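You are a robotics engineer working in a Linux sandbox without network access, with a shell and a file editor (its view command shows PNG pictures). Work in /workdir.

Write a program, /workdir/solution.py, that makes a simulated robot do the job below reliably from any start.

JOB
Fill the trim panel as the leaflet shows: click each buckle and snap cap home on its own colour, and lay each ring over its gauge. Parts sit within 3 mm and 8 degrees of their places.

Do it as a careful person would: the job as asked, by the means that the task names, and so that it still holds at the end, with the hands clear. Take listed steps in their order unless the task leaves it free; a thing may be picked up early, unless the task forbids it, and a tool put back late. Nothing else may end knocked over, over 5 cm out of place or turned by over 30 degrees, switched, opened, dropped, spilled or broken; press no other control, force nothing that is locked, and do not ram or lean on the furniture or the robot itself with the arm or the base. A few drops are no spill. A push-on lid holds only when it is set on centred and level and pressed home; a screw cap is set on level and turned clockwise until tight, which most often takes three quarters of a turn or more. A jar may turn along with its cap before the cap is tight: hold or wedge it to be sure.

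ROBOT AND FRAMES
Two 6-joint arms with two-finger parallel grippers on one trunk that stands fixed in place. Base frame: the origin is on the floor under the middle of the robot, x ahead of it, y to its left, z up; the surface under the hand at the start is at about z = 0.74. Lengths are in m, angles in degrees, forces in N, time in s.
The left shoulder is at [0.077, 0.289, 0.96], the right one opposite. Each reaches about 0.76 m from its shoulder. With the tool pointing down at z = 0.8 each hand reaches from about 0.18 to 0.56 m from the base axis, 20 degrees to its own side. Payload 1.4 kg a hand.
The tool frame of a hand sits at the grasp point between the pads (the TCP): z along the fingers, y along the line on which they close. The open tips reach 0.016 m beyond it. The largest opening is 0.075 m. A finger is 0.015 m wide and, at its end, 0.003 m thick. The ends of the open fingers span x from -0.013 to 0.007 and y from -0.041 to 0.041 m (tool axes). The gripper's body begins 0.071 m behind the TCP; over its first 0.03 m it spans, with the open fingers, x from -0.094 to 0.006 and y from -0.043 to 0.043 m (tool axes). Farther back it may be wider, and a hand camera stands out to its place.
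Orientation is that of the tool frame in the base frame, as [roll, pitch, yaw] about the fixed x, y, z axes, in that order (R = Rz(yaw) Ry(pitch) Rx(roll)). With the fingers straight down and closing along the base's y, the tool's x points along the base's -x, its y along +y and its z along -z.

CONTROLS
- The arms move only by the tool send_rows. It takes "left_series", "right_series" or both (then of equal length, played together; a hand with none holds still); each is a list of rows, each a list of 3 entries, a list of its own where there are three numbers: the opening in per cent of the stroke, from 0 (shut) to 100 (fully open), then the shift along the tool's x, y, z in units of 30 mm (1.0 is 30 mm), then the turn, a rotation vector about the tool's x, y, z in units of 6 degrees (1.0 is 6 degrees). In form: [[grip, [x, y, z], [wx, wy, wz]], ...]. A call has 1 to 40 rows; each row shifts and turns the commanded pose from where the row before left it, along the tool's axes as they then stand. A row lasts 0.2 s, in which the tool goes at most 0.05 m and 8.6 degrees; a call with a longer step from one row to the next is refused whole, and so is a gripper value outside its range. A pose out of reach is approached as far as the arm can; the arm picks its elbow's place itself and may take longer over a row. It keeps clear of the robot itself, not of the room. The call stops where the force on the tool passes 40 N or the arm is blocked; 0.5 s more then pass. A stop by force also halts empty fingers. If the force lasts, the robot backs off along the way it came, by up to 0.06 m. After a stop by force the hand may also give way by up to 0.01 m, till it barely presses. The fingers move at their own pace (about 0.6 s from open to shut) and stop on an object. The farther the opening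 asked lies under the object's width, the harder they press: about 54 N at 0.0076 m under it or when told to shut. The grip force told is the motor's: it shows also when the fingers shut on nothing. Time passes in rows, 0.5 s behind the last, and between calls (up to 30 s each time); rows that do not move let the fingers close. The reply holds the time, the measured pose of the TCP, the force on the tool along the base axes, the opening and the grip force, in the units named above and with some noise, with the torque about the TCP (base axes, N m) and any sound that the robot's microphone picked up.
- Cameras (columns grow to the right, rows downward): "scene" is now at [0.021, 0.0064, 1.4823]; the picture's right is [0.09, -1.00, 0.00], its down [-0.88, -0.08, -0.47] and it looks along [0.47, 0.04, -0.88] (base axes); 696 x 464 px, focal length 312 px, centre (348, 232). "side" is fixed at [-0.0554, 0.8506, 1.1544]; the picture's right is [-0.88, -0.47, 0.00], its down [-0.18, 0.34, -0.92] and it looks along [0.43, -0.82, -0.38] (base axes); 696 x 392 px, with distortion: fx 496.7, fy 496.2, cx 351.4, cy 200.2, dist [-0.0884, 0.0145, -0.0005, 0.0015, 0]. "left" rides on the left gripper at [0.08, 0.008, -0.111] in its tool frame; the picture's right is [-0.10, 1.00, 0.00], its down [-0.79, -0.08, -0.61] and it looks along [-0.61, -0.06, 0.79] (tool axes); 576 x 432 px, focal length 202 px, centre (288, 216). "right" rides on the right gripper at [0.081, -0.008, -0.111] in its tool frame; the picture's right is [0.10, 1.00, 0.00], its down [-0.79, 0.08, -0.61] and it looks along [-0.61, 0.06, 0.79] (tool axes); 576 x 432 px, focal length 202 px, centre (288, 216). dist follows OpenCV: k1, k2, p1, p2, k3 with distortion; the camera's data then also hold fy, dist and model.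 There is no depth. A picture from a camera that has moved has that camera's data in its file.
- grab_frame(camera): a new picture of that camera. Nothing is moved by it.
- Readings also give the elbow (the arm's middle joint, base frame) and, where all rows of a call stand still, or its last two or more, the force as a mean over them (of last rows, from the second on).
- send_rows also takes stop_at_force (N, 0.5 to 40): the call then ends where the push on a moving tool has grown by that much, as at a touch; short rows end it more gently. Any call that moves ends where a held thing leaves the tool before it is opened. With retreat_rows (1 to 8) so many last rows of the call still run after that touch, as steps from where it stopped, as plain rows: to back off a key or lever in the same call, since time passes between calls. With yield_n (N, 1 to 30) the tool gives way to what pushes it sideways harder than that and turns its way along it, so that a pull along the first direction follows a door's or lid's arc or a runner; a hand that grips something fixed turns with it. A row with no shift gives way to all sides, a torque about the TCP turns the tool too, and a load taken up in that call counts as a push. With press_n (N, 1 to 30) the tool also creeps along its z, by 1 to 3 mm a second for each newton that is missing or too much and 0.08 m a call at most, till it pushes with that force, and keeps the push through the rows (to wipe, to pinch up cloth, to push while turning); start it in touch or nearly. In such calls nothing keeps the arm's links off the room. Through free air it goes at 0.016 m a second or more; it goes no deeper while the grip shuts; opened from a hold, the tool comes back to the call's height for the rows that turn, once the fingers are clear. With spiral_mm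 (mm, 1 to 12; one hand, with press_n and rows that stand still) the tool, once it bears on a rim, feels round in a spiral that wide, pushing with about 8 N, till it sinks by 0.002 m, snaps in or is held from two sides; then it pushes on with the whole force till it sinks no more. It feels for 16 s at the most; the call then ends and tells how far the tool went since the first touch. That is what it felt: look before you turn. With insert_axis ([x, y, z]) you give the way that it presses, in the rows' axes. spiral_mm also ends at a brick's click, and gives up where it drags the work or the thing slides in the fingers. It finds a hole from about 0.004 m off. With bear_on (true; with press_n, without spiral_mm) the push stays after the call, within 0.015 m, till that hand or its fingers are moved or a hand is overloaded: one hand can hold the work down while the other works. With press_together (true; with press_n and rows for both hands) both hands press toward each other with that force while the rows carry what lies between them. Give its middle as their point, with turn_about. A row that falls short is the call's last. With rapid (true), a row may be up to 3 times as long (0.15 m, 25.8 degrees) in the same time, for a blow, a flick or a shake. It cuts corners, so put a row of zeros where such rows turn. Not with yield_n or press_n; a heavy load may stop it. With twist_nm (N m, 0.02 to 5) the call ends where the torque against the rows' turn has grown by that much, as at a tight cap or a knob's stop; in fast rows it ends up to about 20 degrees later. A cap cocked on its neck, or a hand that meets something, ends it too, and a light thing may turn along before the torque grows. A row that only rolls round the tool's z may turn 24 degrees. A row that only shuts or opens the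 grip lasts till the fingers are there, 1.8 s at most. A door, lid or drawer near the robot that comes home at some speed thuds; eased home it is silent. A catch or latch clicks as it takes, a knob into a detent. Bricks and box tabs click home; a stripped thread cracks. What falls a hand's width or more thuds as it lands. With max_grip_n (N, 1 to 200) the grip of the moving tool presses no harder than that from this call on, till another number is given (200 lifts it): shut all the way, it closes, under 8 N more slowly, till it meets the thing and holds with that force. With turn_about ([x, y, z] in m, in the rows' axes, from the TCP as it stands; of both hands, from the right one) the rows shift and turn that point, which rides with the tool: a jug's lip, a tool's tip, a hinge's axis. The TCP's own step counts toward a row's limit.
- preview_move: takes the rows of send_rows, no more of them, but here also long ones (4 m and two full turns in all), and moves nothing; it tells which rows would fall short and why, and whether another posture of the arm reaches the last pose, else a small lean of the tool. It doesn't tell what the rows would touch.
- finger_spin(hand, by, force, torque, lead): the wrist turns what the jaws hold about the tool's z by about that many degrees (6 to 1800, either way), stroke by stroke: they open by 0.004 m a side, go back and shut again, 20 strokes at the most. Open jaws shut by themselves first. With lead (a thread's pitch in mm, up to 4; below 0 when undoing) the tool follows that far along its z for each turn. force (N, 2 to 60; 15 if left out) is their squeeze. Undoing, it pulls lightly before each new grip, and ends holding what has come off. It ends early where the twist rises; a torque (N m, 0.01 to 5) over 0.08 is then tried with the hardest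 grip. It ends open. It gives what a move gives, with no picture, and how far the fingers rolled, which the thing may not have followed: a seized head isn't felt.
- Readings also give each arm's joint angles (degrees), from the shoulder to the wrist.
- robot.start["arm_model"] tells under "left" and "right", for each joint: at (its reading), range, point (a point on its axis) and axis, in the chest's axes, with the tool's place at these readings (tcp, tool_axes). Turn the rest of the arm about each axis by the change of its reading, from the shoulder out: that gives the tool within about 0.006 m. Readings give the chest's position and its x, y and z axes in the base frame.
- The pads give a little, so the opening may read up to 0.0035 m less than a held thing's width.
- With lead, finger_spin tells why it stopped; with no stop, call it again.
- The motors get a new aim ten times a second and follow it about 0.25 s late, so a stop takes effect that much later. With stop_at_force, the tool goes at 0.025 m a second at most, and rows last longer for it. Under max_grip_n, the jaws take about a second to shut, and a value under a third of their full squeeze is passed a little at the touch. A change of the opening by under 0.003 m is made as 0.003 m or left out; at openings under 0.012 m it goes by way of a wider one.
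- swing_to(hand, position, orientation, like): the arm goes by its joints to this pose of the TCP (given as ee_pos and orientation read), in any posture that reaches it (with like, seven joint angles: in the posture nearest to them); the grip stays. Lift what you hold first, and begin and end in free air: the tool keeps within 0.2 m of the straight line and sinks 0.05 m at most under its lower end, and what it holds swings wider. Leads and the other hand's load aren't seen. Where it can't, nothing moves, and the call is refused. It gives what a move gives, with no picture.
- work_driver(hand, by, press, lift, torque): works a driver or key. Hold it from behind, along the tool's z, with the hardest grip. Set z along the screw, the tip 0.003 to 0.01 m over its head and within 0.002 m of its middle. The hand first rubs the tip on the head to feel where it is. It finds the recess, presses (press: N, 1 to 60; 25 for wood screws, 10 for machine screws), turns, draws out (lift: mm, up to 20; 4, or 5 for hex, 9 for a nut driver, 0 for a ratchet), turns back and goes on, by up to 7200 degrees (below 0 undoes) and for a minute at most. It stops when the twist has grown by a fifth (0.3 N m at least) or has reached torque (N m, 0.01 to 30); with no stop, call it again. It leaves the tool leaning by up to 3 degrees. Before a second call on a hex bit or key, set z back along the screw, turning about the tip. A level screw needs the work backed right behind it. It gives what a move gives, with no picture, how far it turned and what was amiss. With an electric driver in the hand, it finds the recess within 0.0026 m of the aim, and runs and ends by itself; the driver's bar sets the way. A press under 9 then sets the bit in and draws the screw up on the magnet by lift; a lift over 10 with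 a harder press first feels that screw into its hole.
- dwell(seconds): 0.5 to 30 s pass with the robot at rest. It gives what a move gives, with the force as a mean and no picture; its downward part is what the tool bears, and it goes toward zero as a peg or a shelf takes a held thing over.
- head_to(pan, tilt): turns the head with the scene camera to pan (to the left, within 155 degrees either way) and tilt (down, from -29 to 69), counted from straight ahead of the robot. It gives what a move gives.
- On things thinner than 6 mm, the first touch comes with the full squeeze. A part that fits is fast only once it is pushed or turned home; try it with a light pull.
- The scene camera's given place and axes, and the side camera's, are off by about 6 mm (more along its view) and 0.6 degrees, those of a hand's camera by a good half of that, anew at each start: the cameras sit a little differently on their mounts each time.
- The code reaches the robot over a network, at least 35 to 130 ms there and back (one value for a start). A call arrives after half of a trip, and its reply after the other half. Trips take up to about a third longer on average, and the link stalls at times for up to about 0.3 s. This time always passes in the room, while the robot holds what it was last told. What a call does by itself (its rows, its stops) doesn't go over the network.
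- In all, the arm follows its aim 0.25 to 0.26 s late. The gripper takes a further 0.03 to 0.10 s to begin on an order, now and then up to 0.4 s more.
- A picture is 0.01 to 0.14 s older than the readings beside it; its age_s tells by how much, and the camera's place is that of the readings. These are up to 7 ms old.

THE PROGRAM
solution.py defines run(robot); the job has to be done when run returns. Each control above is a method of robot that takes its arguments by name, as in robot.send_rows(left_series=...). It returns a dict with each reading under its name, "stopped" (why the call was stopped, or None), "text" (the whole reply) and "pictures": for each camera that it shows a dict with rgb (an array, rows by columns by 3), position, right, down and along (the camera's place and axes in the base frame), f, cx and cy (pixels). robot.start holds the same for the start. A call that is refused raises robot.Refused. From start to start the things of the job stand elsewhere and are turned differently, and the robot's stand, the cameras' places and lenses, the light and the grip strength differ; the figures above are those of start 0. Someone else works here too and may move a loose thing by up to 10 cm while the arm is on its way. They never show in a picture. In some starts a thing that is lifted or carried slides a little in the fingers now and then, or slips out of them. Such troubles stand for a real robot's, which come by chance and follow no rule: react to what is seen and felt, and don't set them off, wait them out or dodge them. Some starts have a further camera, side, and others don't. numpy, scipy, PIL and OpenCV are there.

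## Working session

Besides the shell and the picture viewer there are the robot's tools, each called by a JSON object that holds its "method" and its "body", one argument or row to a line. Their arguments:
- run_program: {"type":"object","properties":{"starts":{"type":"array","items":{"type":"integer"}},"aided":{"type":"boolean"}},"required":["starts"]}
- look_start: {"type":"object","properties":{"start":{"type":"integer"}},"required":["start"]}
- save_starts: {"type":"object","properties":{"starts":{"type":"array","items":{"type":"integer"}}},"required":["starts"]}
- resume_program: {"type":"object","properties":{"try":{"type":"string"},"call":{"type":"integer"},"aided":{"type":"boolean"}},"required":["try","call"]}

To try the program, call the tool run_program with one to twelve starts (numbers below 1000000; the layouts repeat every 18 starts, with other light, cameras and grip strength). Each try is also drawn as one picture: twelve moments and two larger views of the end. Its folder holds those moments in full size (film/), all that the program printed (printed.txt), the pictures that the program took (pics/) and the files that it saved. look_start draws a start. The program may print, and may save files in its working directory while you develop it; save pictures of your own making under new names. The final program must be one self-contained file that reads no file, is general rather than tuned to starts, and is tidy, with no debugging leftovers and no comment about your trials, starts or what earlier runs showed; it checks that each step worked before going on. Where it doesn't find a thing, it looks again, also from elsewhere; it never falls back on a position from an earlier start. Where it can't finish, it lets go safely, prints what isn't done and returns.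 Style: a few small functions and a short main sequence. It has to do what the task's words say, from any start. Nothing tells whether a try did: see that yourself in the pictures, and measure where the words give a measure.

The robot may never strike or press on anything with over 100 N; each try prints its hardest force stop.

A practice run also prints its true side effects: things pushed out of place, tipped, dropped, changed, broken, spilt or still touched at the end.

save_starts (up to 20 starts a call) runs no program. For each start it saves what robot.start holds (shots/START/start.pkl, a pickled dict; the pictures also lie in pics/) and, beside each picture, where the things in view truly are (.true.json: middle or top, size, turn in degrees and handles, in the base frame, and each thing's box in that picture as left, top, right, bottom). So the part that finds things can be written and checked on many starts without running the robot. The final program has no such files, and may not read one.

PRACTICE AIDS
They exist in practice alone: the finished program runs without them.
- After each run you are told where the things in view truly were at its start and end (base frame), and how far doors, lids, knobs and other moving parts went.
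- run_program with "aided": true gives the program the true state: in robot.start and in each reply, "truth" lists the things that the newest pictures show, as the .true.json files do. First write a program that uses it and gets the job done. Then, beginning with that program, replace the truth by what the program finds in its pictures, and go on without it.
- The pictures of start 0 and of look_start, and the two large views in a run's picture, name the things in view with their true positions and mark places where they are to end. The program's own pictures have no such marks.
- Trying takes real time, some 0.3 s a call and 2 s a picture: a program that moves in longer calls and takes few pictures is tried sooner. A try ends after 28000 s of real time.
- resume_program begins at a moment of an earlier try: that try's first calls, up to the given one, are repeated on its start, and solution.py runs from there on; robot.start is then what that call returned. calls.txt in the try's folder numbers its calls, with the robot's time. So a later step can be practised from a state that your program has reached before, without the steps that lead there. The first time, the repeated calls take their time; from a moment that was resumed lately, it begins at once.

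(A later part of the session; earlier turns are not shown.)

View /workdir/v/a.png

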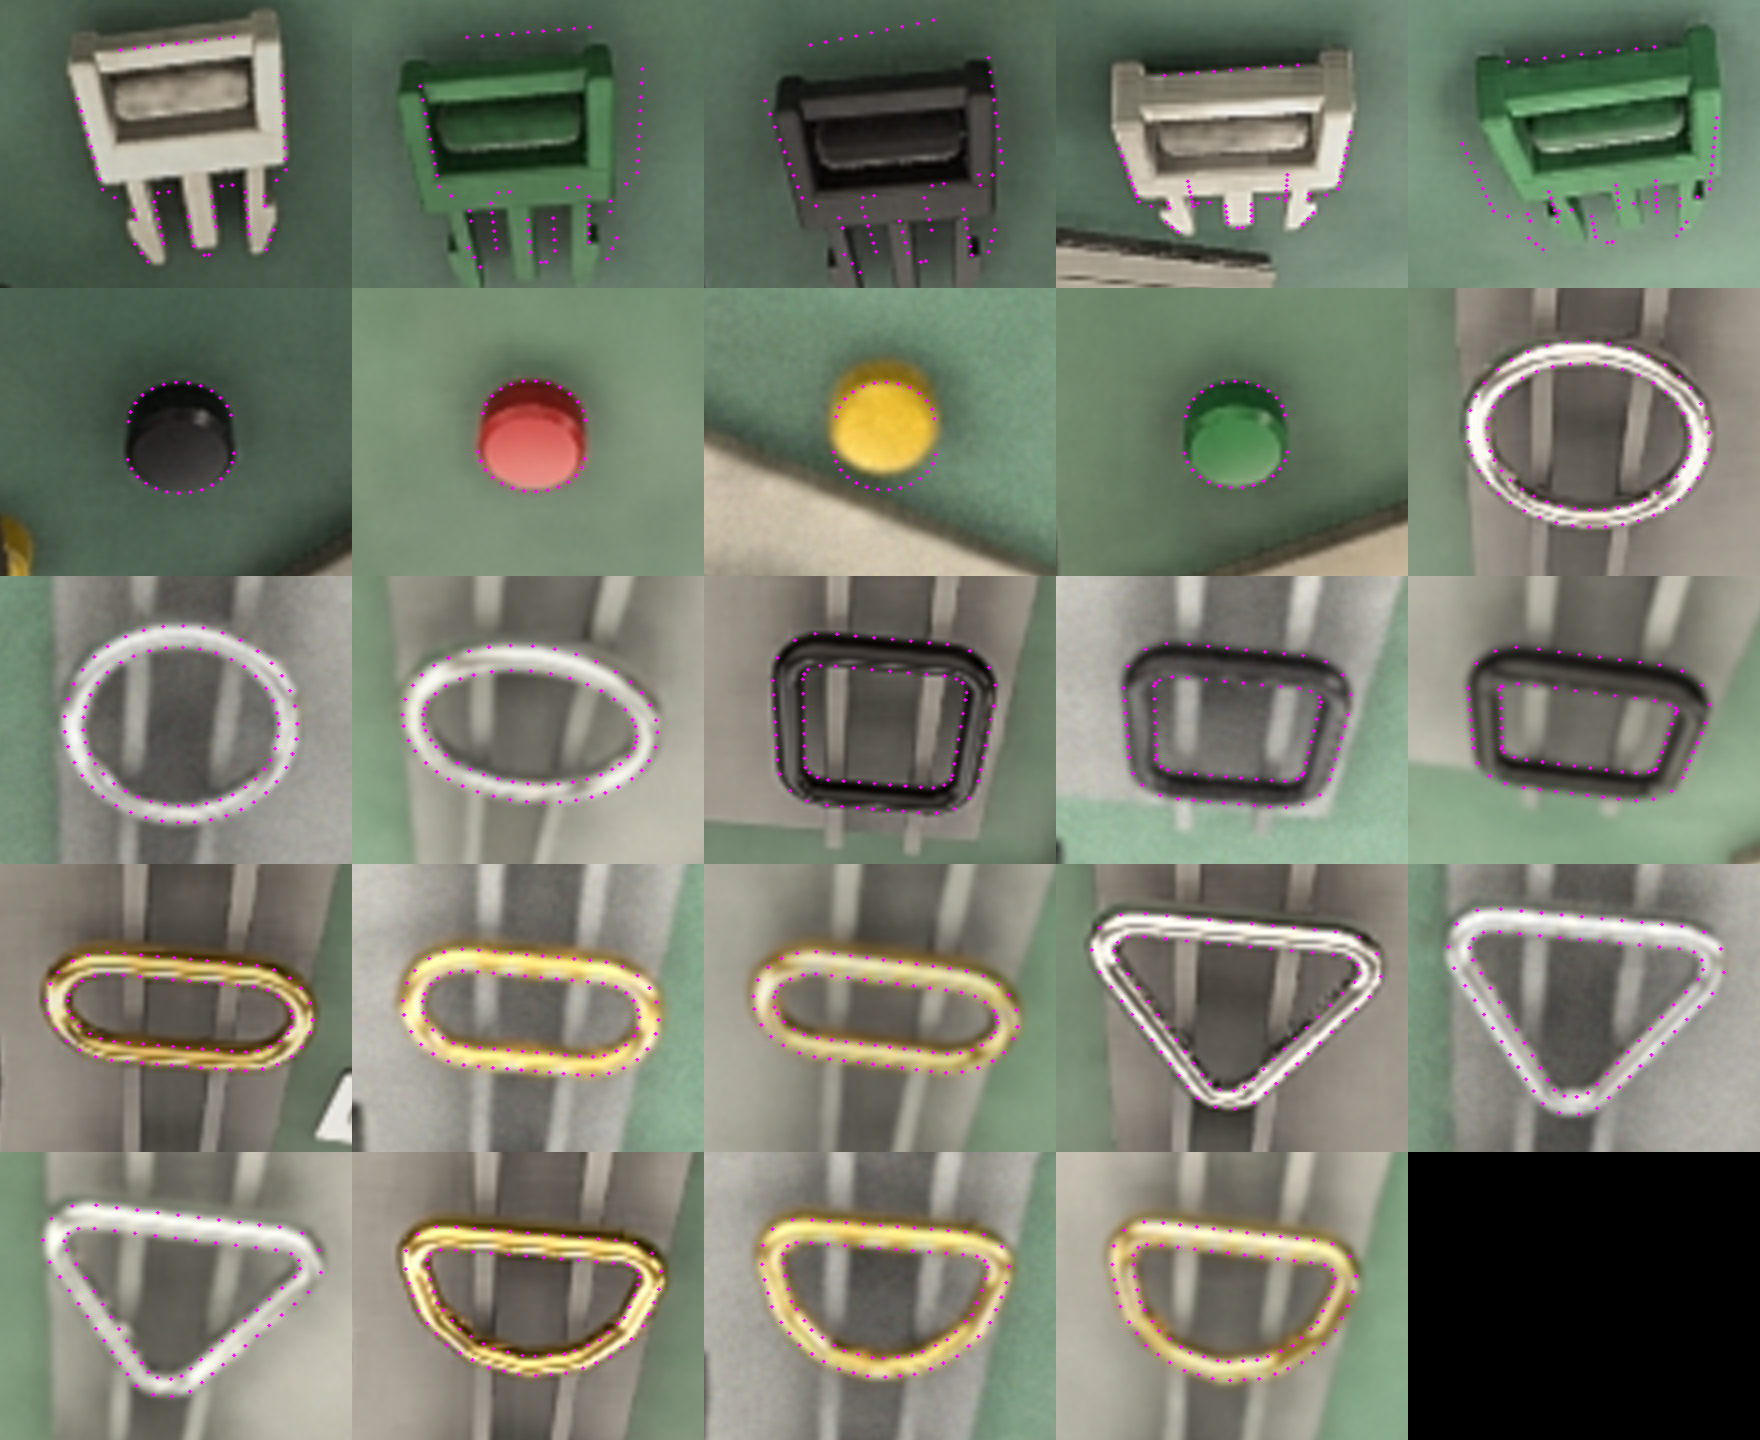

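```bash
cd /workdir; ls; wc -l src/*; cat src/a_kin.py src/b_models.py
```

```text
T0.pkl
T1.pkl
ba.py
ba2.py
ba3.py
cams.pkl
e1.py
e2.py
e3.py
e4.py
fing.py
kc.py
kc2.py
kc3.py
kin.py
ks.py
lib0.py
old
pics
pm.py
rect.py
runs
shots
solution.py
src
start0
t.py
t1.py
t2.py
v
vis0.py
x1.py
x2.py
x3.py
xlib.py
z.py
   94 src/a_kin.py
   94 src/b_models.py
  170 src/c_vision.py
  110 src/d_hand.py
  468 total
import cv2
import numpy as np
from numpy.linalg import inv, norm, solve

# ---------------------------------------------------------------- geometry

def shift(x=0.0, y=0.0, z=0.0):
    T = np.eye(4)
    T[:3, 3] = x, y, z
    return T


def spin(x=0.0, y=0.0, z=0.0):
    """Turn given as a rotation vector."""
    T = np.eye(4)
    T[:3, :3] = cv2.Rodrigues(np.radians([x, y, z], dtype=float))[0]
    return T


def twist(v):
    return shift(*v[:3]) @ spin(*v[3:])


def untwist(T):
    R = T[:3, :3]
    axis = np.array([R[2, 1] - R[1, 2], R[0, 2] - R[2, 0], R[1, 0] - R[0, 1]]) / 2
    angle = np.degrees(np.arctan2(norm(axis), (np.trace(R) - 1) / 2))
    return np.r_[T[:3, 3], axis * angle / max(norm(axis), 1e-12)]


def apply(T, points):
    return np.asarray(points) @ T[:3, :3].T + T[:3, 3]


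def between(A, B, share):
    """The pose at this share of the straight way from A to B."""
    return A @ twist(share * untwist(inv(A) @ B))


def derivative(function, x, step=1e-3):
    """How the pose function(x) twists, in its own axes, with each entry of x."""
    back = inv(function(x))
    return np.array([untwist(back @ function(x + step * e)) / step for e in np.eye(len(x))]).T


def facing(yaw=0.0, tilt=0.0):
    """Tool axes with the fingers down, turned by yaw and leaning forward by tilt."""
    return spin(z=yaw) @ spin(y=180 - tilt)


# ---------------------------------------------------------------- arms

UPPER_ARM, FOREARM, WRIST, PALM, ASIDE = 264.0, 252.24, 74.0, 166.3, 44.0
ARM_BASE = {"left": (60, 300, 960), "right": (60, -300, 960)}


def forward(q):
    """Pose of the TCP, seen from the arm's base, at the joint angles q."""
    T = spin(z=q[0]) @ shift(x=20) @ spin(y=q[1]) @ shift(z=UPPER_ARM) @ spin(y=q[2]) @ shift(z=FOREARM)
    return T @ spin(y=q[3]) @ shift(z=WRIST) @ spin(x=q[4]) @ spin(z=q[5]) @ shift(ASIDE, 0, PALM)


def backward(T):
    """Joint angles for a pose of the TCP; the elbow's is negative where the pose is too far."""
    wrist = apply(T, (-ASIDE, 0, -PALM))
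    yaw = np.degrees(np.arctan2(wrist[1], wrist[0]))
    R = (spin(z=-yaw) @ T)[:3, :3]
    pitch, side = np.arctan2(R[0, 2], R[2, 2]) % (2 * np.pi), -np.degrees(np.arcsin(R[1, 2]))
    out, up = norm(wrist[:2]) - 20 - WRIST * np.sin(pitch), wrist[2] - WRIST * np.cos(pitch)
    c = (out ** 2 + up ** 2 - UPPER_ARM ** 2 - FOREARM ** 2) / (2 * UPPER_ARM * FOREARM)
    elbow = np.arccos(max(c, -1)) if c < 1 else -np.arccosh(c)
    shoulder = np.arctan2(out, up) - np.arctan2(FOREARM * np.sin(elbow), UPPER_ARM + FOREARM * np.cos(elbow))
    x = (spin(y=np.degrees(pitch)) @ spin(x=side))[:3, :3].T @ R[:, 0]
    return np.array([yaw, *np.degrees([shoulder, elbow, pitch - shoulder - elbow]), side,
                     np.degrees(np.arctan2(x[1], x[0]))])


def read_pose(reply, side):
    roll, pitch, yaw = reply[side + "_orientation"]
    place = 1000 * np.array(reply[side + "_ee_pos"]) - ARM_BASE[side]
    return shift(*place) @ spin(z=yaw) @ spin(y=pitch) @ spin(x=roll)


def rows_along(poses, grip):
    """Rows of send_rows that lead through the poses, none of them too long."""
    rows = []
    for A, B in zip(poses, poses[1:]):
        way = untwist(inv(A) @ B)
        count = int(max(norm(way[:3]) / 48, norm(way[3:]) / 8.3)) + 1
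        for i in range(count):
            step = untwist(inv(between(A, B, i / count)) @ between(A, B, (i + 1) / count))
            rows.append([grip, (step[:3] / 30).tolist(), (step[3:] / 6).tolist()])
    return rows

# ---------------------------------------------------------------- what things look like

PAINT = {name: np.array(rgb, np.float32) for name, rgb in dict(
    table=(100, 127, 108), panel=(180, 170, 152), tray=(130, 124, 122), strip=(100, 98, 100), orange=(200, 115, 70),
    blue=(52, 70, 130), red=(160, 48, 48), white=(200, 198, 185), green=(52, 118, 64), black=(55, 53, 52),
    yellow=(190, 160, 50), gold=(185, 155, 75), silver=(195, 192, 185), dark=(0, 0, 0)).items()}
TABLE_Z = -3.0
SOCKETS = {c: (-81.5, 66.0 * (2.5 - i)) for i, c in enumerate("blue red white green black yellow".split())}
STUDS = {c: (18.4, 66.1 * (2.5 - i)) for i, c in enumerate("yellow green red black blue white".split())}
GAUGES = {s: (77.5, 80.1 * (2 - i)) for i, s in enumerate("round D square triangle oval".split())}


def arc(radius, start=0, end=360, x=0.0, y=0.0):
    angles = np.radians(np.linspace(start, end, 37))
    return np.c_[x + radius * np.cos(angles), y + radius * np.sin(angles)]


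def box(x0, x1, y0, y1):
    return np.array([(x0, y0), (x1, y0), (x1, y1), (x0, y1), (x0, y0)], float)


def rounded(corners, radius):
    """Closed anticlockwise line at this distance round the corners."""
    cloud = np.concatenate([arc(radius) + corner for corner in corners]).astype(np.float32)
    hull = cv2.convexHull(cloud)[:, 0].astype(float)
    return np.vstack([hull, hull[:1]])


def trace(line, spacing):
    """Evenly spaced points of a line, and its direction at each."""
    line = np.asarray(line, float)
    steps = np.diff(line, axis=0)
    run = np.r_[0, np.cumsum(norm(steps, axis=1))]
    count = max(1, round(run[-1] / spacing))
    at = (np.arange(count) + 0.5) * run[-1] / count
    i = np.searchsorted(run, at) - 1
    along = steps[i] / norm(steps[i], axis=1, keepdims=True)
    return line[i] + along * (at - run[i])[:, None], along


def edges(line, spacing, profile, inside, outside):
    """Edge points of a body to the left of a flat line. Of the profile's (outward, height) a picture shows the
    outermost. Gives these places, the edge's direction, its outward normal and the colours on both sides."""
    points, along = (np.pad(a, ((0, 0), (0, 1))) for a in trace(line, spacing))
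    outward = np.cross(along, (0, 0, 1))
    profile = np.array(profile, float)[np.arange(8) % len(profile)]
    places = points[:, None] + outward[:, None] * profile[:, :1] + profile[:, 1:] * (0, 0, 1)
    return places, along, outward, np.tile([PAINT[inside], PAINT[outside]], (len(points), 1, 1))


def joined(models):
    return tuple(np.concatenate(arrays) for arrays in zip(*models))


GAUGE_LINES = {
    "round": arc(16.8),
    "D": np.vstack([(-10.9, -15.8), arc(15.8, -90, 90, -4.5), (-10.9, 15.8), (-10.9, -15.8)]),
    "square": box(-13.5, 13.5, -13.5, 13.5),
    "triangle": np.array([(-11.9, -20.7), (24, 0), (-11.9, 20.7), (-11.9, -20.7)]),
    "oval": rounded([(0, -11.8), (0, 11.8)], 6.9)}


def panel_model():
    parts = [edges(box(-117.1, 117.1, -209.5, 209.5), 14, [(0, 0)], "panel", "table"),
             edges(box(2.4, 34.2, -200, 200), 14, [(0, 0.6), (0, 1.9)], "strip", "panel")]
    for colour, (x, y) in SOCKETS.items():
        for side in ([(x + 2, y - 17.8), (x + 30, y - 17.8)], [(x + 30, y + 17.8), (x + 2, y + 17.8)]):
            parts.append(edges(side, 6, [(0, 0.7), (0, 12)], colour, "panel"))
    for colour, (x, y) in STUDS.items():
        parts.append(edges(arc(13.2, x=x, y=y), 7, [(0, 3)], colour, "strip"))
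    for shape, place in GAUGES.items():
        parts.append(edges(GAUGE_LINES[shape] + place, 8, [(0, 0), (0, 5.2), (-1.4, 6.6)], "orange", "panel"))
    return joined(parts)


PANEL = panel_model()
FINGER = np.array([(5.69, 21.27, -45.01), (5.55, 7.44, -11.67), (5.39, 2.82, 14.96),
                   (4.86, 0.4, 16.48), (-7.53, -0.18, 13.75), (-44.65, 1.66, -29.18)])


def finger_lines(width):
    return [(FINGER + (0, width / 2, 0)) * (1, side, 1) for side in (-1, 1)]


def finger_model(width):
    parts = []
    for side, line in zip((-1, 1), finger_lines(width)):
        for piece, outward in ((line[:3], side), (line[3:], -side)):
            points, along = trace(piece, 4)
            parts.append((points[:, None], along, np.tile((0.0, outward, 0), (len(points), 1)),
                          np.tile([PAINT["dark"], PAINT["tray"]], (len(points), 1, 1))))
    return joined(parts)
```

```bash
cd /workdir; cat src/c_vision.py src/d_hand.py
```

```text
# ---------------------------------------------------------------- seeing

def sample(image, uv, quality=cv2.INTER_CUBIC):
    return cv2.remap(image, uv.astype(np.float32), None, quality, borderMode=cv2.BORDER_REPLICATE)


def camera_pose(picture):
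    u, _, v = np.linalg.svd(np.array([picture["right"], picture["down"], picture["along"]]).T)
    T = shift(*1000 * np.array(picture["position"]))
    T[:3, :3] = u @ v
    return T


class View:
    """A picture, balanced on the table's green, with its camera's pose and the pixels that don't count."""

    def __init__(self, picture, pose):
        image = picture["rgb"].astype(np.float32)
        r, g, b = np.moveaxis(image, -1, 0)
        table = (g > 1.1 * r) & (g > 1.04 * b) & (g > 70) & (b > 0.9 * r)
        self.gain = PAINT["table"] / (np.median(image[table], axis=0) if table.mean() > 0.01 else 1.3 * PAINT["table"])
        self.image = image * self.gain
        self.f, self.centre, self.pose = picture["f"], np.array([picture["cx"], picture["cy"]]) - 0.5, pose
        self.hidden = np.pad(np.zeros(np.subtract(g.shape, 8), np.uint8), 4, constant_values=1)

    def pixels(self, points):
        return self.f * points[..., :2] / np.maximum(points[..., 2:], 5) + self.centre

    def hide(self, points, margin=2):
        """Leave out what lies behind these points of the camera's frame."""
        hull = cv2.convexHull(np.round(self.pixels(points.reshape(-1, 3))).astype(np.int32))
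        cv2.fillConvexPoly(self.hidden, hull, 1)
        cv2.polylines(self.hidden, [hull], True, 1, 2 * margin)

    def shows(self, uv):
        return sample(self.hidden, uv, cv2.INTER_NEAREST) == 0


def silhouette(view, model, T):
    """For a model at T before the camera: its edge points, their pixels, and the outward normals in the picture."""
    places, along, outward, _ = model
    seen = apply(T, places)
    across = np.cross(seen[:, 0], along @ T[:3, :3].T)
    across *= np.where((across * (outward @ T[:3, :3].T)).sum(1) > 0, 1, -1)[:, None]
    points = places[np.arange(len(seen)), np.einsum("nkj,nj->nk", seen, across).argmax(1)]
    return points, view.pixels(apply(T, points)), across[:, :2] / norm(across[:, :2], axis=1, keepdims=True)


def contrast(view, model):
    white = 255 * view.gain
    step = np.minimum(model[3][:, 0], white) - np.minimum(model[3][:, 1], white)
    return step / (norm(step, axis=1, keepdims=True) + 1)


def find_edges(view, uv, normal, colour_step, span):
    """How far along its normal each edge shows, within span pixels, and how much to trust it."""
    reach = np.arange(-span - 0.5, span + 0.51, 0.25)
    line = uv[:, None] + normal[:, None] * reach[:, None]
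    colours = sum(sample(view.image, line + k * normal[:, None, ::-1] * (-1, 1)) for k in (-1, 0, 1)) / 3
    level = np.einsum("nsc,nc->ns", colours, colour_step)
    slope = cv2.GaussianBlur(level[:, :-4] - level[:, 4:], (7, 1), 1.3)
    before, peak, after, reach = slope[:, :-2], slope[:, 1:-1], slope[:, 2:], reach[3:-3]
    worth = np.where((peak >= before) & (peak >= after), peak, 0) * np.exp(-0.5 * (reach / span) ** 2)
    best = np.arange(len(uv)), worth.argmax(1)
    offset = reach[best[1]] + 0.125 * (before - after)[best] / np.minimum((before + after - 2 * peak)[best], -1e-3)
    visible = view.shows(line[:, [0, len(reach) // 2, -1]]).all(1)
    return offset, np.clip((worth[best] - 3) / 12, 0, 1) * visible, visible


def hunt(view, model, T, cov, tries=1500):
    """Rough pose: of many poses drawn round T, the one whose edges show best."""
    soft, draw = cv2.GaussianBlur(view.image, (0, 0), 1.5), np.random.default_rng(0)
    points, _, normal = silhouette(view, model, T)
    step, root, best = contrast(view, model), np.linalg.cholesky(cov + 1e-6 * np.eye(6)), np.zeros((1, 6))
    for spread, count in ((1.3, tries), (0.4, tries // 2), (0.15, tries // 4)):
        drawn = np.vstack([best, best[draw.integers(len(best), size=count)] + spread * draw.normal(size=(count, 6))])
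        poses = np.array([T @ twist(root @ d) for d in drawn])
        uv = view.pixels(points @ poses[:, :3, :3].transpose(0, 2, 1) + poses[:, None, :3, 3])
        rise = sample(soft, uv - 1.5 * normal, cv2.INTER_LINEAR) - sample(soft, uv + 1.5 * normal, cv2.INTER_LINEAR)
        score = (np.clip(np.einsum("pnc,nc->pn", rise, step), -15, 15) * view.shows(uv)).sum(1)
        best = drawn[np.argsort(2 * (drawn ** 2).sum(1) - score)[:8]]
    return T @ twist(root @ best[0])


def align(view, model, T, cov, search=False, noise=0.6):
    """Lay a model, expected at T before the camera, on the picture's edges. cov is the doubt about T in its own axes.
    Gives the pose, what the picture tells about it (as inverse covariance) and the share of edges that agree."""
    pose, prior = hunt(view, model, T, cov) if search else T, inv(cov + 1e-6 * np.eye(6))
    for span in (4, 4, 3, 2.5, 2, 2):
        points, uv, normal = silhouette(view, model, pose)
        offset, trust, visible = find_edges(view, uv, normal, contrast(view, model), span)
        seen = apply(pose, points)
        depth = np.maximum(seen[:, 2:], 5)
        slope = view.f / depth * np.c_[normal, -(normal * seen[:, :2] / depth).sum(1)] @ pose[:3, :3]
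        J, astray, move = np.c_[slope, np.radians(np.cross(points, slope))], untwist(inv(T) @ pose), np.zeros(6)
        for _ in range(4):
            weight = trust / (1 + ((offset - J @ move) / (span / 4)) ** 2) / noise ** 2
            told = J.T @ (J * weight[:, None])
            move = solve(told + prior, J.T @ (weight * offset) - prior @ astray)
        pose = pose @ twist(move)
    agree = (abs(offset - J @ move) < 0.8) & (trust > 0.1)
    return pose, told, agree.sum() / max(visible.sum(), 0.25 * len(uv))


class Map:
    """A view laid flat on a level plane, with the rows along x and the columns along y."""

    def __init__(self, view, region, z, step):
        self.step = step
        x, y = np.meshgrid(np.arange(*region[:2], step), np.arange(*region[2:], step), indexing="ij")
        self.points = np.stack([x, y, np.full(x.shape, z)], -1)
        uv = view.pixels(apply(inv(view.pose), self.points))
        self.shown = view.shows(uv)
        self.tone = tone(sample(view.image, uv))
        self.white = 255 * view.gain

    def likeness(self, paint):
        """How much each place looks like this paint rather than like another, from 0 to 1."""
        rivals = [p for p in PAINT if p not in ("gold", "silver", "dark", "strip")]
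        near = {p: 1 / (((self.tone - tone(np.minimum(PAINT[p], self.white))) ** 2).sum(-1) + 0.002) ** 2
                for p in rivals}
        return (near[paint] / sum(near.values()) * self.shown).astype(np.float32)

    def stencil(self, inside, around, yaw):
        """Weights that sum a likeness over the shapes inside, less that over the shapes round them."""
        size = int(max(norm(line, axis=1).max() for line in around) / self.step) + 2
        masks = np.zeros((2, 2 * size + 1, 2 * size + 1), np.uint8)
        for mask, lines in zip(masks, (inside, around)):
            for line in lines:
                corners = (line @ spin(z=yaw)[:2, :2].T / self.step + size)[:, ::-1]
                cv2.fillPoly(mask, [np.round(16 * corners).astype(np.int32)], 1, shift=4)
        inner, outer = masks[0], masks[1] * (1 - masks[0])
        return (inner / inner.sum() - outer / outer.sum()).astype(np.float32)

    def best(self, score_at, yaws):
        """The level pose at which score_at(yaw) is highest, and that score."""
        scores = np.array([score_at(yaw) for yaw in yaws])
        k, i, j = np.unravel_index(scores.argmax(), scores.shape)
        return shift(*self.points[i, j, :2]) @ spin(z=yaws[k]), scores[k, i, j]


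def tone(rgb):
    """Colour as two hues and a brightness that counts less, as shade changes it."""
    r, g, b = np.moveaxis(np.log(np.maximum(rgb, 0) + 20), -1, 0)
    return np.stack([r - g, (r + g) / 2 - b, (r + g + b) / 7], -1)


def doubt(*spreads):
    return np.diag(np.square(spreads, dtype=float))


def carried(cov, T):
    """The doubt about a pose A, as the doubt about A @ T."""
    J = derivative(lambda x: twist(x) @ T, np.zeros(6))
    return J @ cov @ J.T


def find_panel(picture):
    """The panel's pose in the robot's frame from a picture of the head camera, or None."""
    view = View(picture, camera_pose(picture))
    flat = Map(view, (200, 900, -500, 500), 748, 2.5)
    orange, gauges = flat.likeness("orange"), [GAUGE_LINES[s] + (0, y) for s, (_, y) in GAUGES.items()]
    row, _ = flat.best(lambda yaw: cv2.filter2D(orange, -1, flat.stencil(gauges, [box(-30, 30, -200, 200)], yaw)),
                       np.arange(-40, 41, 2.0))
    rough = inv(view.pose) @ row @ shift(-77.5, 0, 740 - TABLE_Z)
    cov = carried(doubt(6, 6, 10, 0.6, 0.6, 0.6), rough) + doubt(3, 3, 1, 0.1, 0.1, 1)
    pose, _, share = align(view, PANEL, rough, cov, search=True)
    return (view.pose @ pose, share) if share > 0.4 else None


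# ---------------------------------------------------------------- moving

STIFFNESS = np.array([80, 80, 80, 10, 10, 10]) * 1000 * np.pi / 180
PARKED = np.array([45.0, 0, 105, 75, 0, 0])


def weight_moments(q):
    """Roughly what the arm's weight asks of the shoulder, the elbow and the wrist, in N m."""
    upper, fore, _ = np.sin(np.radians(np.cumsum(q[1:4])))
    hand = apply(forward(q * (0, 1, 1, 1, 1, 1)), (-30, 0, -110))[0] - 20 - UPPER_ARM * upper - FOREARM * fore
    return np.cumsum([0.0088 * hand, 4.95 * fore, 8.0 * upper])[::-1]


class Hand:
    """One arm. It learns from its camera how its true pose differs from the readings, and works in the panel's frame.
    The state holds the base's place (3), joint offsets (6), sag (3), the camera's mount (6) and passing errors (6)."""

    def __init__(self, robot, side):
        self.robot, self.side, self.grip = robot, side, 100
        self.read(robot.start)
        self.aim = self.q.copy()
        self.middle, self.band = np.array([0, -0.1, -0.3, 0, 0, 0]), np.array([0.45, 1.8, 0.85, 0.6, 0.55, 0.55])
        self.given_mount = inv(shift(*ARM_BASE[side]) @ read_pose(robot.start, side)) @ camera_pose(
            robot.start["pictures"][side])
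        self.base = shift(*ARM_BASE[side])
        self.state = np.zeros(24)
        self.cov = doubt(10, 10, 2, 1.5, 1, 1, 2.5, 2.5, 2.5, .1, .15, .8, 2.5, 2.5, 4, .35, .35, .35, *[0.12] * 6)

    def read(self, reply):
        self.reply, self.width = reply, 1000 * reply[self.side + "_width"]
        a = reply[self.side + "_joint angles"]
        mirror = -1 if self.side == "left" else 1
        q = np.array([mirror * a[0], a[1], a[3] - 13.76, a[4] + 13.76, mirror * (a[5] - 90), mirror * a[6]])
        J = derivative(forward, q)[:3]
        self.q = q + J.T @ solve(J @ J.T + 4 * np.eye(3), (inv(forward(q)) @ read_pose(reply, self.side))[:3, 3])

    def errors(self, q, state):
        return state[3:9] + state[18:] + np.r_[0, state[9:12] * weight_moments(q), 0, 0]

    def pose(self, q=None, state=None):
        """Where the TCP truly is at the readings q."""
        q, state = self.q if q is None else q, self.state if state is None else state
        return shift(*state[:3]) @ self.base @ forward(q + self.errors(q, state))

    def mount(self, state=None):
        return self.given_mount @ twist((self.state if state is None else state)[12:18])

    def joints(self, T):
        """The readings at which the TCP truly is at T."""
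        true = backward(inv(shift(*self.state[:3]) @ self.base) @ T)
        return true - self.errors(true - self.errors(true, self.state), self.state)

    def send(self, aims, rest=1, **options):
        """Command these joint angles in turn."""
        poses = [forward(q) for q in [self.aim, *aims, *[aims[-1]] * rest]]
        rows, before = rows_along(poses, self.grip), self.q
        for i in range(0, len(rows), 40):
            self.read(self.robot.send_rows(**{self.side + "_series": rows[i:i + 40]}, **options))
            if self.reply["stopped"]:
                break
        self.aim = self.q.copy() if self.reply["stopped"] else np.array(aims[-1])
        keep = np.r_[np.ones(18), np.full(6, np.exp(-norm(self.q - before) / 30))]
        self.state, self.cov = self.state * keep, self.cov * np.outer(keep, keep) + np.diag(1 - keep ** 2) * 0.12 ** 2
        return not self.reply["stopped"]

    def go(self, q, pace=6.0, rest=1):
        """Straight in the joints to the readings q, leading each joint by its friction."""
        way = q - self.q
        lead = self.middle + self.band * np.sign(way) * (abs(way) > 0.04)
        count = int(max(abs(way * (1.5, 1.5, 1, 0.7, 0.7, 0.7))) / pace) + 1
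        return self.send([self.q + way * (i + 1) / count + lead for i in range(count)], rest)

    def look(self):
        picture = self.robot.grab_frame(camera=self.side)["pictures"][self.side]
        q = backward(inv(shift(*ARM_BASE[self.side])) @ camera_pose(picture) @ inv(self.given_mount))
        view = View(picture, self.pose(q) @ self.mount())
        view.q = q
        return view

    def cover(self, view):
        """Leave the gripper out of a view."""
        for line in finger_lines(self.width):
            view.hide(apply(inv(self.mount()), line), 3)
        view.hidden[280:, 130:460] = 1
        return view

    def learn(self, view, model, placed, search=False):
        """Correct the state so that the model, at placed(state) before the camera, lies on the picture's edges."""
        J = derivative(placed, self.state)
        T, cov = placed(self.state), J @ self.cov @ J.T
        pose, told, share = align(view, model, T, cov, search)
        if share > 0.5:
            state = self.state
            for _ in range(3):
                J = derivative(placed, state)
                cov = J @ self.cov @ J.T
                state = self.state + self.cov @ J.T @ solve(cov + 1e-6 * np.eye(6), untwist(
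                    inv(placed(state)) @ pose) + J @ (state - self.state))
            gain = self.cov @ J.T @ solve(np.eye(6) + told @ cov, told)
            self.state, self.cov = state, self.cov - gain @ J @ self.cov
            view.pose = self.pose(view.q) @ self.mount()
        return share

    def sight_fingers(self, view, search=False):
        return self.learn(view, finger_model(self.width), lambda state: inv(self.mount(state)), search)

    def sight_panel(self, view, search=False):
        return self.learn(view, PANEL, lambda state: inv(self.pose(view.q, state) @ self.mount(state)), search)
```

```bash
cd /workdir; cat x3.py; cat pm.py; cat z.py
```

```text
import pickle,time
np.set_printoptions(precision=2,suppress=True,linewidth=200)
LOG=[]
_look=Hand.look
def look(self,tag=None):
    pic={}
    grab=self.robot.grab_frame
    class R:
        def grab_frame(s,**k): r=grab(**k); pic.update(r['pictures'][k['camera']]); return r
    robot=self.robot; self.robot=R(); v=_look(self); self.robot=robot
    LOG.append(dict(pic=pic,side=self.side,q=v.q,pose=v.pose,mount=self.mount(),width=self.width,tag=tag,state=self.state,cov=self.cov,base=self.base,given=self.given_mount,aim=self.aim,qr=self.q))
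    return v
Hand.look=look
def over(p,yaw,tilt): return shift(*p)@facing(yaw,tilt)@shift(z=-10.5)
def azimuth(hand,p): d=apply(inv(hand.base),p); return np.degrees(np.arctan2(d[1],d[0]))+untwist(hand.base)[5]
def easiest(hand,p,yaw=None,low=10):
    best=None
    for tilt in range(low,46,1):
        q=hand.joints(over(p,azimuth(hand,p) if yaw is None else yaw,tilt))
        c=((tilt-low)/20)**2+(max(0,45-q[2])/15)**2+100*(q[2]<17)+100*(q[3]>97)
        if best is None or c<best[0]: best=(c,q,tilt)
    return best
def run(robot):
    hands=[Hand(robot,'left'),Hand(robot,'right')]
    for h,s in zip(hands,(1,-1)): h.go(PARKED*(s,1,1,1,1,1),pace=8)
    robot.head_to(pan=0,tilt=58); g=robot.grab_frame(camera='scene')
    P,share=find_panel(g['pictures']['scene']); v=untwist(P); P=shift(v[0],v[1],743)@spin(z=v[5]); print('panel',v,share)
    for h,s in zip(hands,(1,-1)):
        h.base=inv(P)@h.base
        for i,(p,turn,low) in enumerate((((-60,60*s,130),0,15),((-100,0,75),20*s,5),((-20,150*s,70),-20*s,35),((-120,140*s,60),10*s,0))):
            c,q,tilt=easiest(h,p,azimuth(h,p)+turn,low); h.go(q,rest=2)
            v=h.look('cal'); t=time.time(); a=h.sight_fingers(v,i==0); before=h.pose(); b=h.sight_panel(h.cover(v),True)
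            print(h.side,tilt,'%.2f %.2f'%(a,b),untwist(inv(before)@h.pose()),'%.1fs'%(time.time()-t))
        print(h.state[:18]); True_P=shift(*ARM_BASE[h.side])@inv(shift(*h.state[:3])@h.base); print('panel in base',untwist(True_P))
        for k,t in enumerate(g['truth']):
            p=apply(inv(True_P),1000*np.array(t['centre']))
            if (t['centre'][1]>0)!=(s>0): continue
            c,q,tilt=easiest(h,p,None if 'cap' in t['name'] else t['yaw']+90)
            if c>100: print('far',t['name'],t['centre']); continue
            h.go(h.q-(0,3,0,0,0,0)); h.go(q-(0,7,0,0,0,0),rest=0); h.go(q-(0,3.3,0,0,0,0),rest=2)
            v=h.look((k,t,p,tilt))
        h.go(h.q-(0,5,0,0,0,0)); h.go(PARKED*(s,1,1,1,1,1),pace=8)
    pickle.dump((g,P,LOG),open('log.pkl','wb'))
from solution import *
import pickle,sys
np.set_printoptions(precision=2,suppress=True,linewidth=200)
TC='blue red white green black yellow'.split(); CC='yellow green red black blue'.split()
RP=dict(round='silver',D='gold',square='black',triangle='silver',oval='gold')
def mirrored(line): return [np.array(line,float),(np.array(line,float)*(1,-1))[::-1]]
def tongue(g,c):
    body=[(0,g['z0']),(0,g['z1'])]; prong=[(0,g['p0']),(0,g['p1'])]; P=[]
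    for l in mirrored([(-23,-g['w']),(-1,-g['w'])]): P.append(edges(l,2.5,body,c,'table'))
    P.append(edges([(g['xr'],11),(g['xr'],-11)],2.5,[(0,g['r0']),(0,g['r1'])],c,'table'))
    for l in mirrored([(0,-16.5),(0,-14)])+mirrored([(0,-8),(0,-4)]): P.append(edges(l,2.5,body,c,'table'))
    for l in mirrored([(5,-g['o']),(10,-g['o'])])+mirrored([(14,-g['b0']),(22,-g['b1'])])+mirrored([(22,-g['i']),(8,-g['i'])])+mirrored([(8,-g['c']),(19,-g['c'])]): P.append(edges(l,2.5,prong,c,'table'))
    P.append(edges([(g['xc'],-1),(g['xc'],1)],1,prong,c,'table'))
    return joined(P)
def cap(g,c): return edges(arc(g['r']),2.2,[(0,g['z0']),(0,g['z1']-g['ch']),(-g['ch'],g['z1'])],c,'table')
def ringline(g,s):
    if s=='round': return arc(g['r'])
    if s=='square': a=g['h']-g['c']; return rounded(box(-a,a,-a,a),g['c'])
    if s=='oval': return rounded([(0,-g['l']),(0,g['l'])],g['r'])
    if s=='triangle': return rounded([(g['x0'],-g['w']),(g['x1'],0),(g['x0'],g['w'])],g['c'])
    a=np.radians(np.linspace(-90,90,9)); return rounded([(-16+g['c'],-g['w']+g['c']),(-16+g['c'],g['w']-g['c'])]+list(np.c_[g['xc']+(g['x1']-g['xc']-g['c'])*np.cos(a),(g['w']-g['c'])*np.sin(a)]),g['c'])
def ring(g,s):
    l=ringline(g,s); pr=arc(g['t'])[::3][:12][[0,1,2,3,11,10,9,0]]+(0,2.5); n=np.sum(norm(np.diff(l,axis=0),axis=1))/40
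    pr=np.array([(g['t']*np.cos(a),2.5+g['t']*np.sin(a)) for a in np.radians(np.linspace(-80,80,8))])
    return joined([edges(l,n,pr,RP[s],'tray'),edges(l[::-1],n,pr,RP[s],'tray')])
PAR=dict(tongue=dict(z0=0,z1=12,p0=2.5,p1=9.5,w=17.2,xr=-24.5,r0=1,r1=11,o=13,b0=14.6,b1=11.5,i=9.5,c=2.3,xc=21),cap=dict(r=10,z0=0,z1=10,ch=1),
 round=dict(r=21,t=2.5),square=dict(h=18,c=5,t=2.5),oval=dict(l=12,r=11.5,t=2.5),triangle=dict(x0=-16,x1=16,w=18,c=5,t=2.5),D=dict(c=4,w=21.5,xc=-6,x1=16,t=2.5))
def load(runs):
    V=[]
    for r in runs:
        g,P,L=pickle.load(open(f'runs/{r}/log.pkl','rb')); n=dict(tongue=0,cap=0); names={}
        for k,t in enumerate(g['truth']):
            kind=t['name'].split()[-1]
            if kind=='ring': s=t['name'].split()[0].replace('d-shaped','D'); names[k]=(s,s)
            else: names[k]=(kind,(TC if kind=='tongue' else CC)[n[kind]]); n[kind]+=1
        for l in L:
            if not isinstance(l['tag'],tuple): continue
            k,t,p,tilt=l['tag']; v=View(l['pic'],l['pose']); kind,c=names[k]
            if r.endswith('15') and (kind,c)==('tongue','blue'): continue
            for line in finger_lines(l['width']): v.hide(apply(inv(l['mount']),line),3)
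            z=TABLE_Z+(14.5 if kind in RP else 0)
            V.append(dict(v=v,kind=kind,c=c,T0=shift(p[0],p[1],z)@spin(z=t['yaw']+90 if kind!='cap' else 0),run=r,tilt=tilt,l=l))
    return V
def draw(v,M,T,s=4,w=44,h=36):
    im=cv2.resize((v.image/v.gain).astype(np.uint8)[...,::-1],None,fx=s,fy=s,interpolation=cv2.INTER_CUBIC)
    _,uv,_=silhouette(v,M,T)
    for u in (uv+.5)*s-.5: cv2.circle(im,tuple(int(round(a*8)) for a in np.clip(u,-1e4,1e4)),10,(255,0,255),-1,cv2.LINE_AA,3)
    c=((uv.max(0)+uv.min(0))/2).astype(int); im=np.pad(im,((h*s,h*s),(w*s,w*s),(0,0))); return im[c[1]*s:(c[1]+2*h)*s,c[0]*s:(c[0]+2*w)*s]
if __name__=='__main__':
  V=load(['012_start0','012_start6','012_start15']); ims=[]
  for kind,g in PAR.items():
    f=tongue if kind=='tongue' else cap if kind=='cap' else ring; W=[w for w in V if w['kind']==kind]; names=list(g); g0=dict(g)
    cov=doubt(4,4,1,.3,.3,3 if kind not in('cap','round') else .01)
    for w in W: w['P']=inv(w['v'].pose)@w['T0']; w['T'],_,w['sh']=align(w['v'],f(g,w['c']),w['P'],cov,True)
    for it in range(5):
        H=np.eye(len(g))/.7**2; b=-H@np.array([g[n]-g0[n] for n in names]); R=[]
        for w in W:
            v=w['v']; M=f(g,w['c']); w['T'],_,w['sh']=align(v,M,w['P'],cov,True); T=w['T']
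            pts,uv,n=silhouette(v,M,T); d,tr,_=find_edges(v,uv,n,contrast(v,M),2); ww=tr/(1+(d/.5)**2)/.5**2; R+=list(d[tr>.3])
            Jp=np.array([((silhouette(v,M,T@twist(e*1e-3))[1]-uv)*n).sum(1)/1e-3 for e in np.eye(6)]).T
            Js=np.array([((silhouette(v,f({**g,k:g[k]+.002},w['c']),T)[1]-uv)*n).sum(1)/.002 for k in names]).T; Js=np.clip(Js,-3,3)
            A=Jp.T@(Jp*ww[:,None])+inv(cov); B=Jp.T@(Js*ww[:,None]); rp=Jp.T@(ww*d)-inv(cov)@untwist(inv(w['P'])@T)
            H+=Js.T@(Js*ww[:,None])-B.T@solve(A,B); b+=Js.T@(ww*d)-B.T@solve(A,rp)
        for k,dx in zip(names,solve(H,b)): g[k]+=dx
    print(kind,{k:round(float(x),2) for k,x in g.items()},'mad',np.median(np.abs(R)).round(2))
    for w in W: print('   ',w['run'][4:],w['c'],w['tilt'],untwist(inv(w['P'])@w['T'])[[0,1,2,5]],round(w['sh'],2))
    ims+=[draw(w['v'],f(g,w['c']),w['T']) for w in (W if len(W)<4 else [W[i] for i in(2,3,4,8,9)] if kind=='tongue' else W[1:12:3])]
  ims+=[ims[0]*0]*(25-len(ims)); cv2.imwrite('v/a.png',np.vstack([np.hstack(ims[i:i+5]) for i in range(0,25,5)]))
import cv2,sys,numpy as np
def crop(f,x0,y0,x1,y1,s,rot=False):
    im=cv2.imread(f)[y0:y1,x0:x1]
    im=cv2.resize(im,None,fx=s,fy=s,interpolation=cv2.INTER_CUBIC)
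    return im
if __name__=='__main__':
    a=sys.argv
    cv2.imwrite(a[7] if len(a)>7 else 'v/a.png',crop(a[1],*map(int,a[2:6]),float(a[6])))
```

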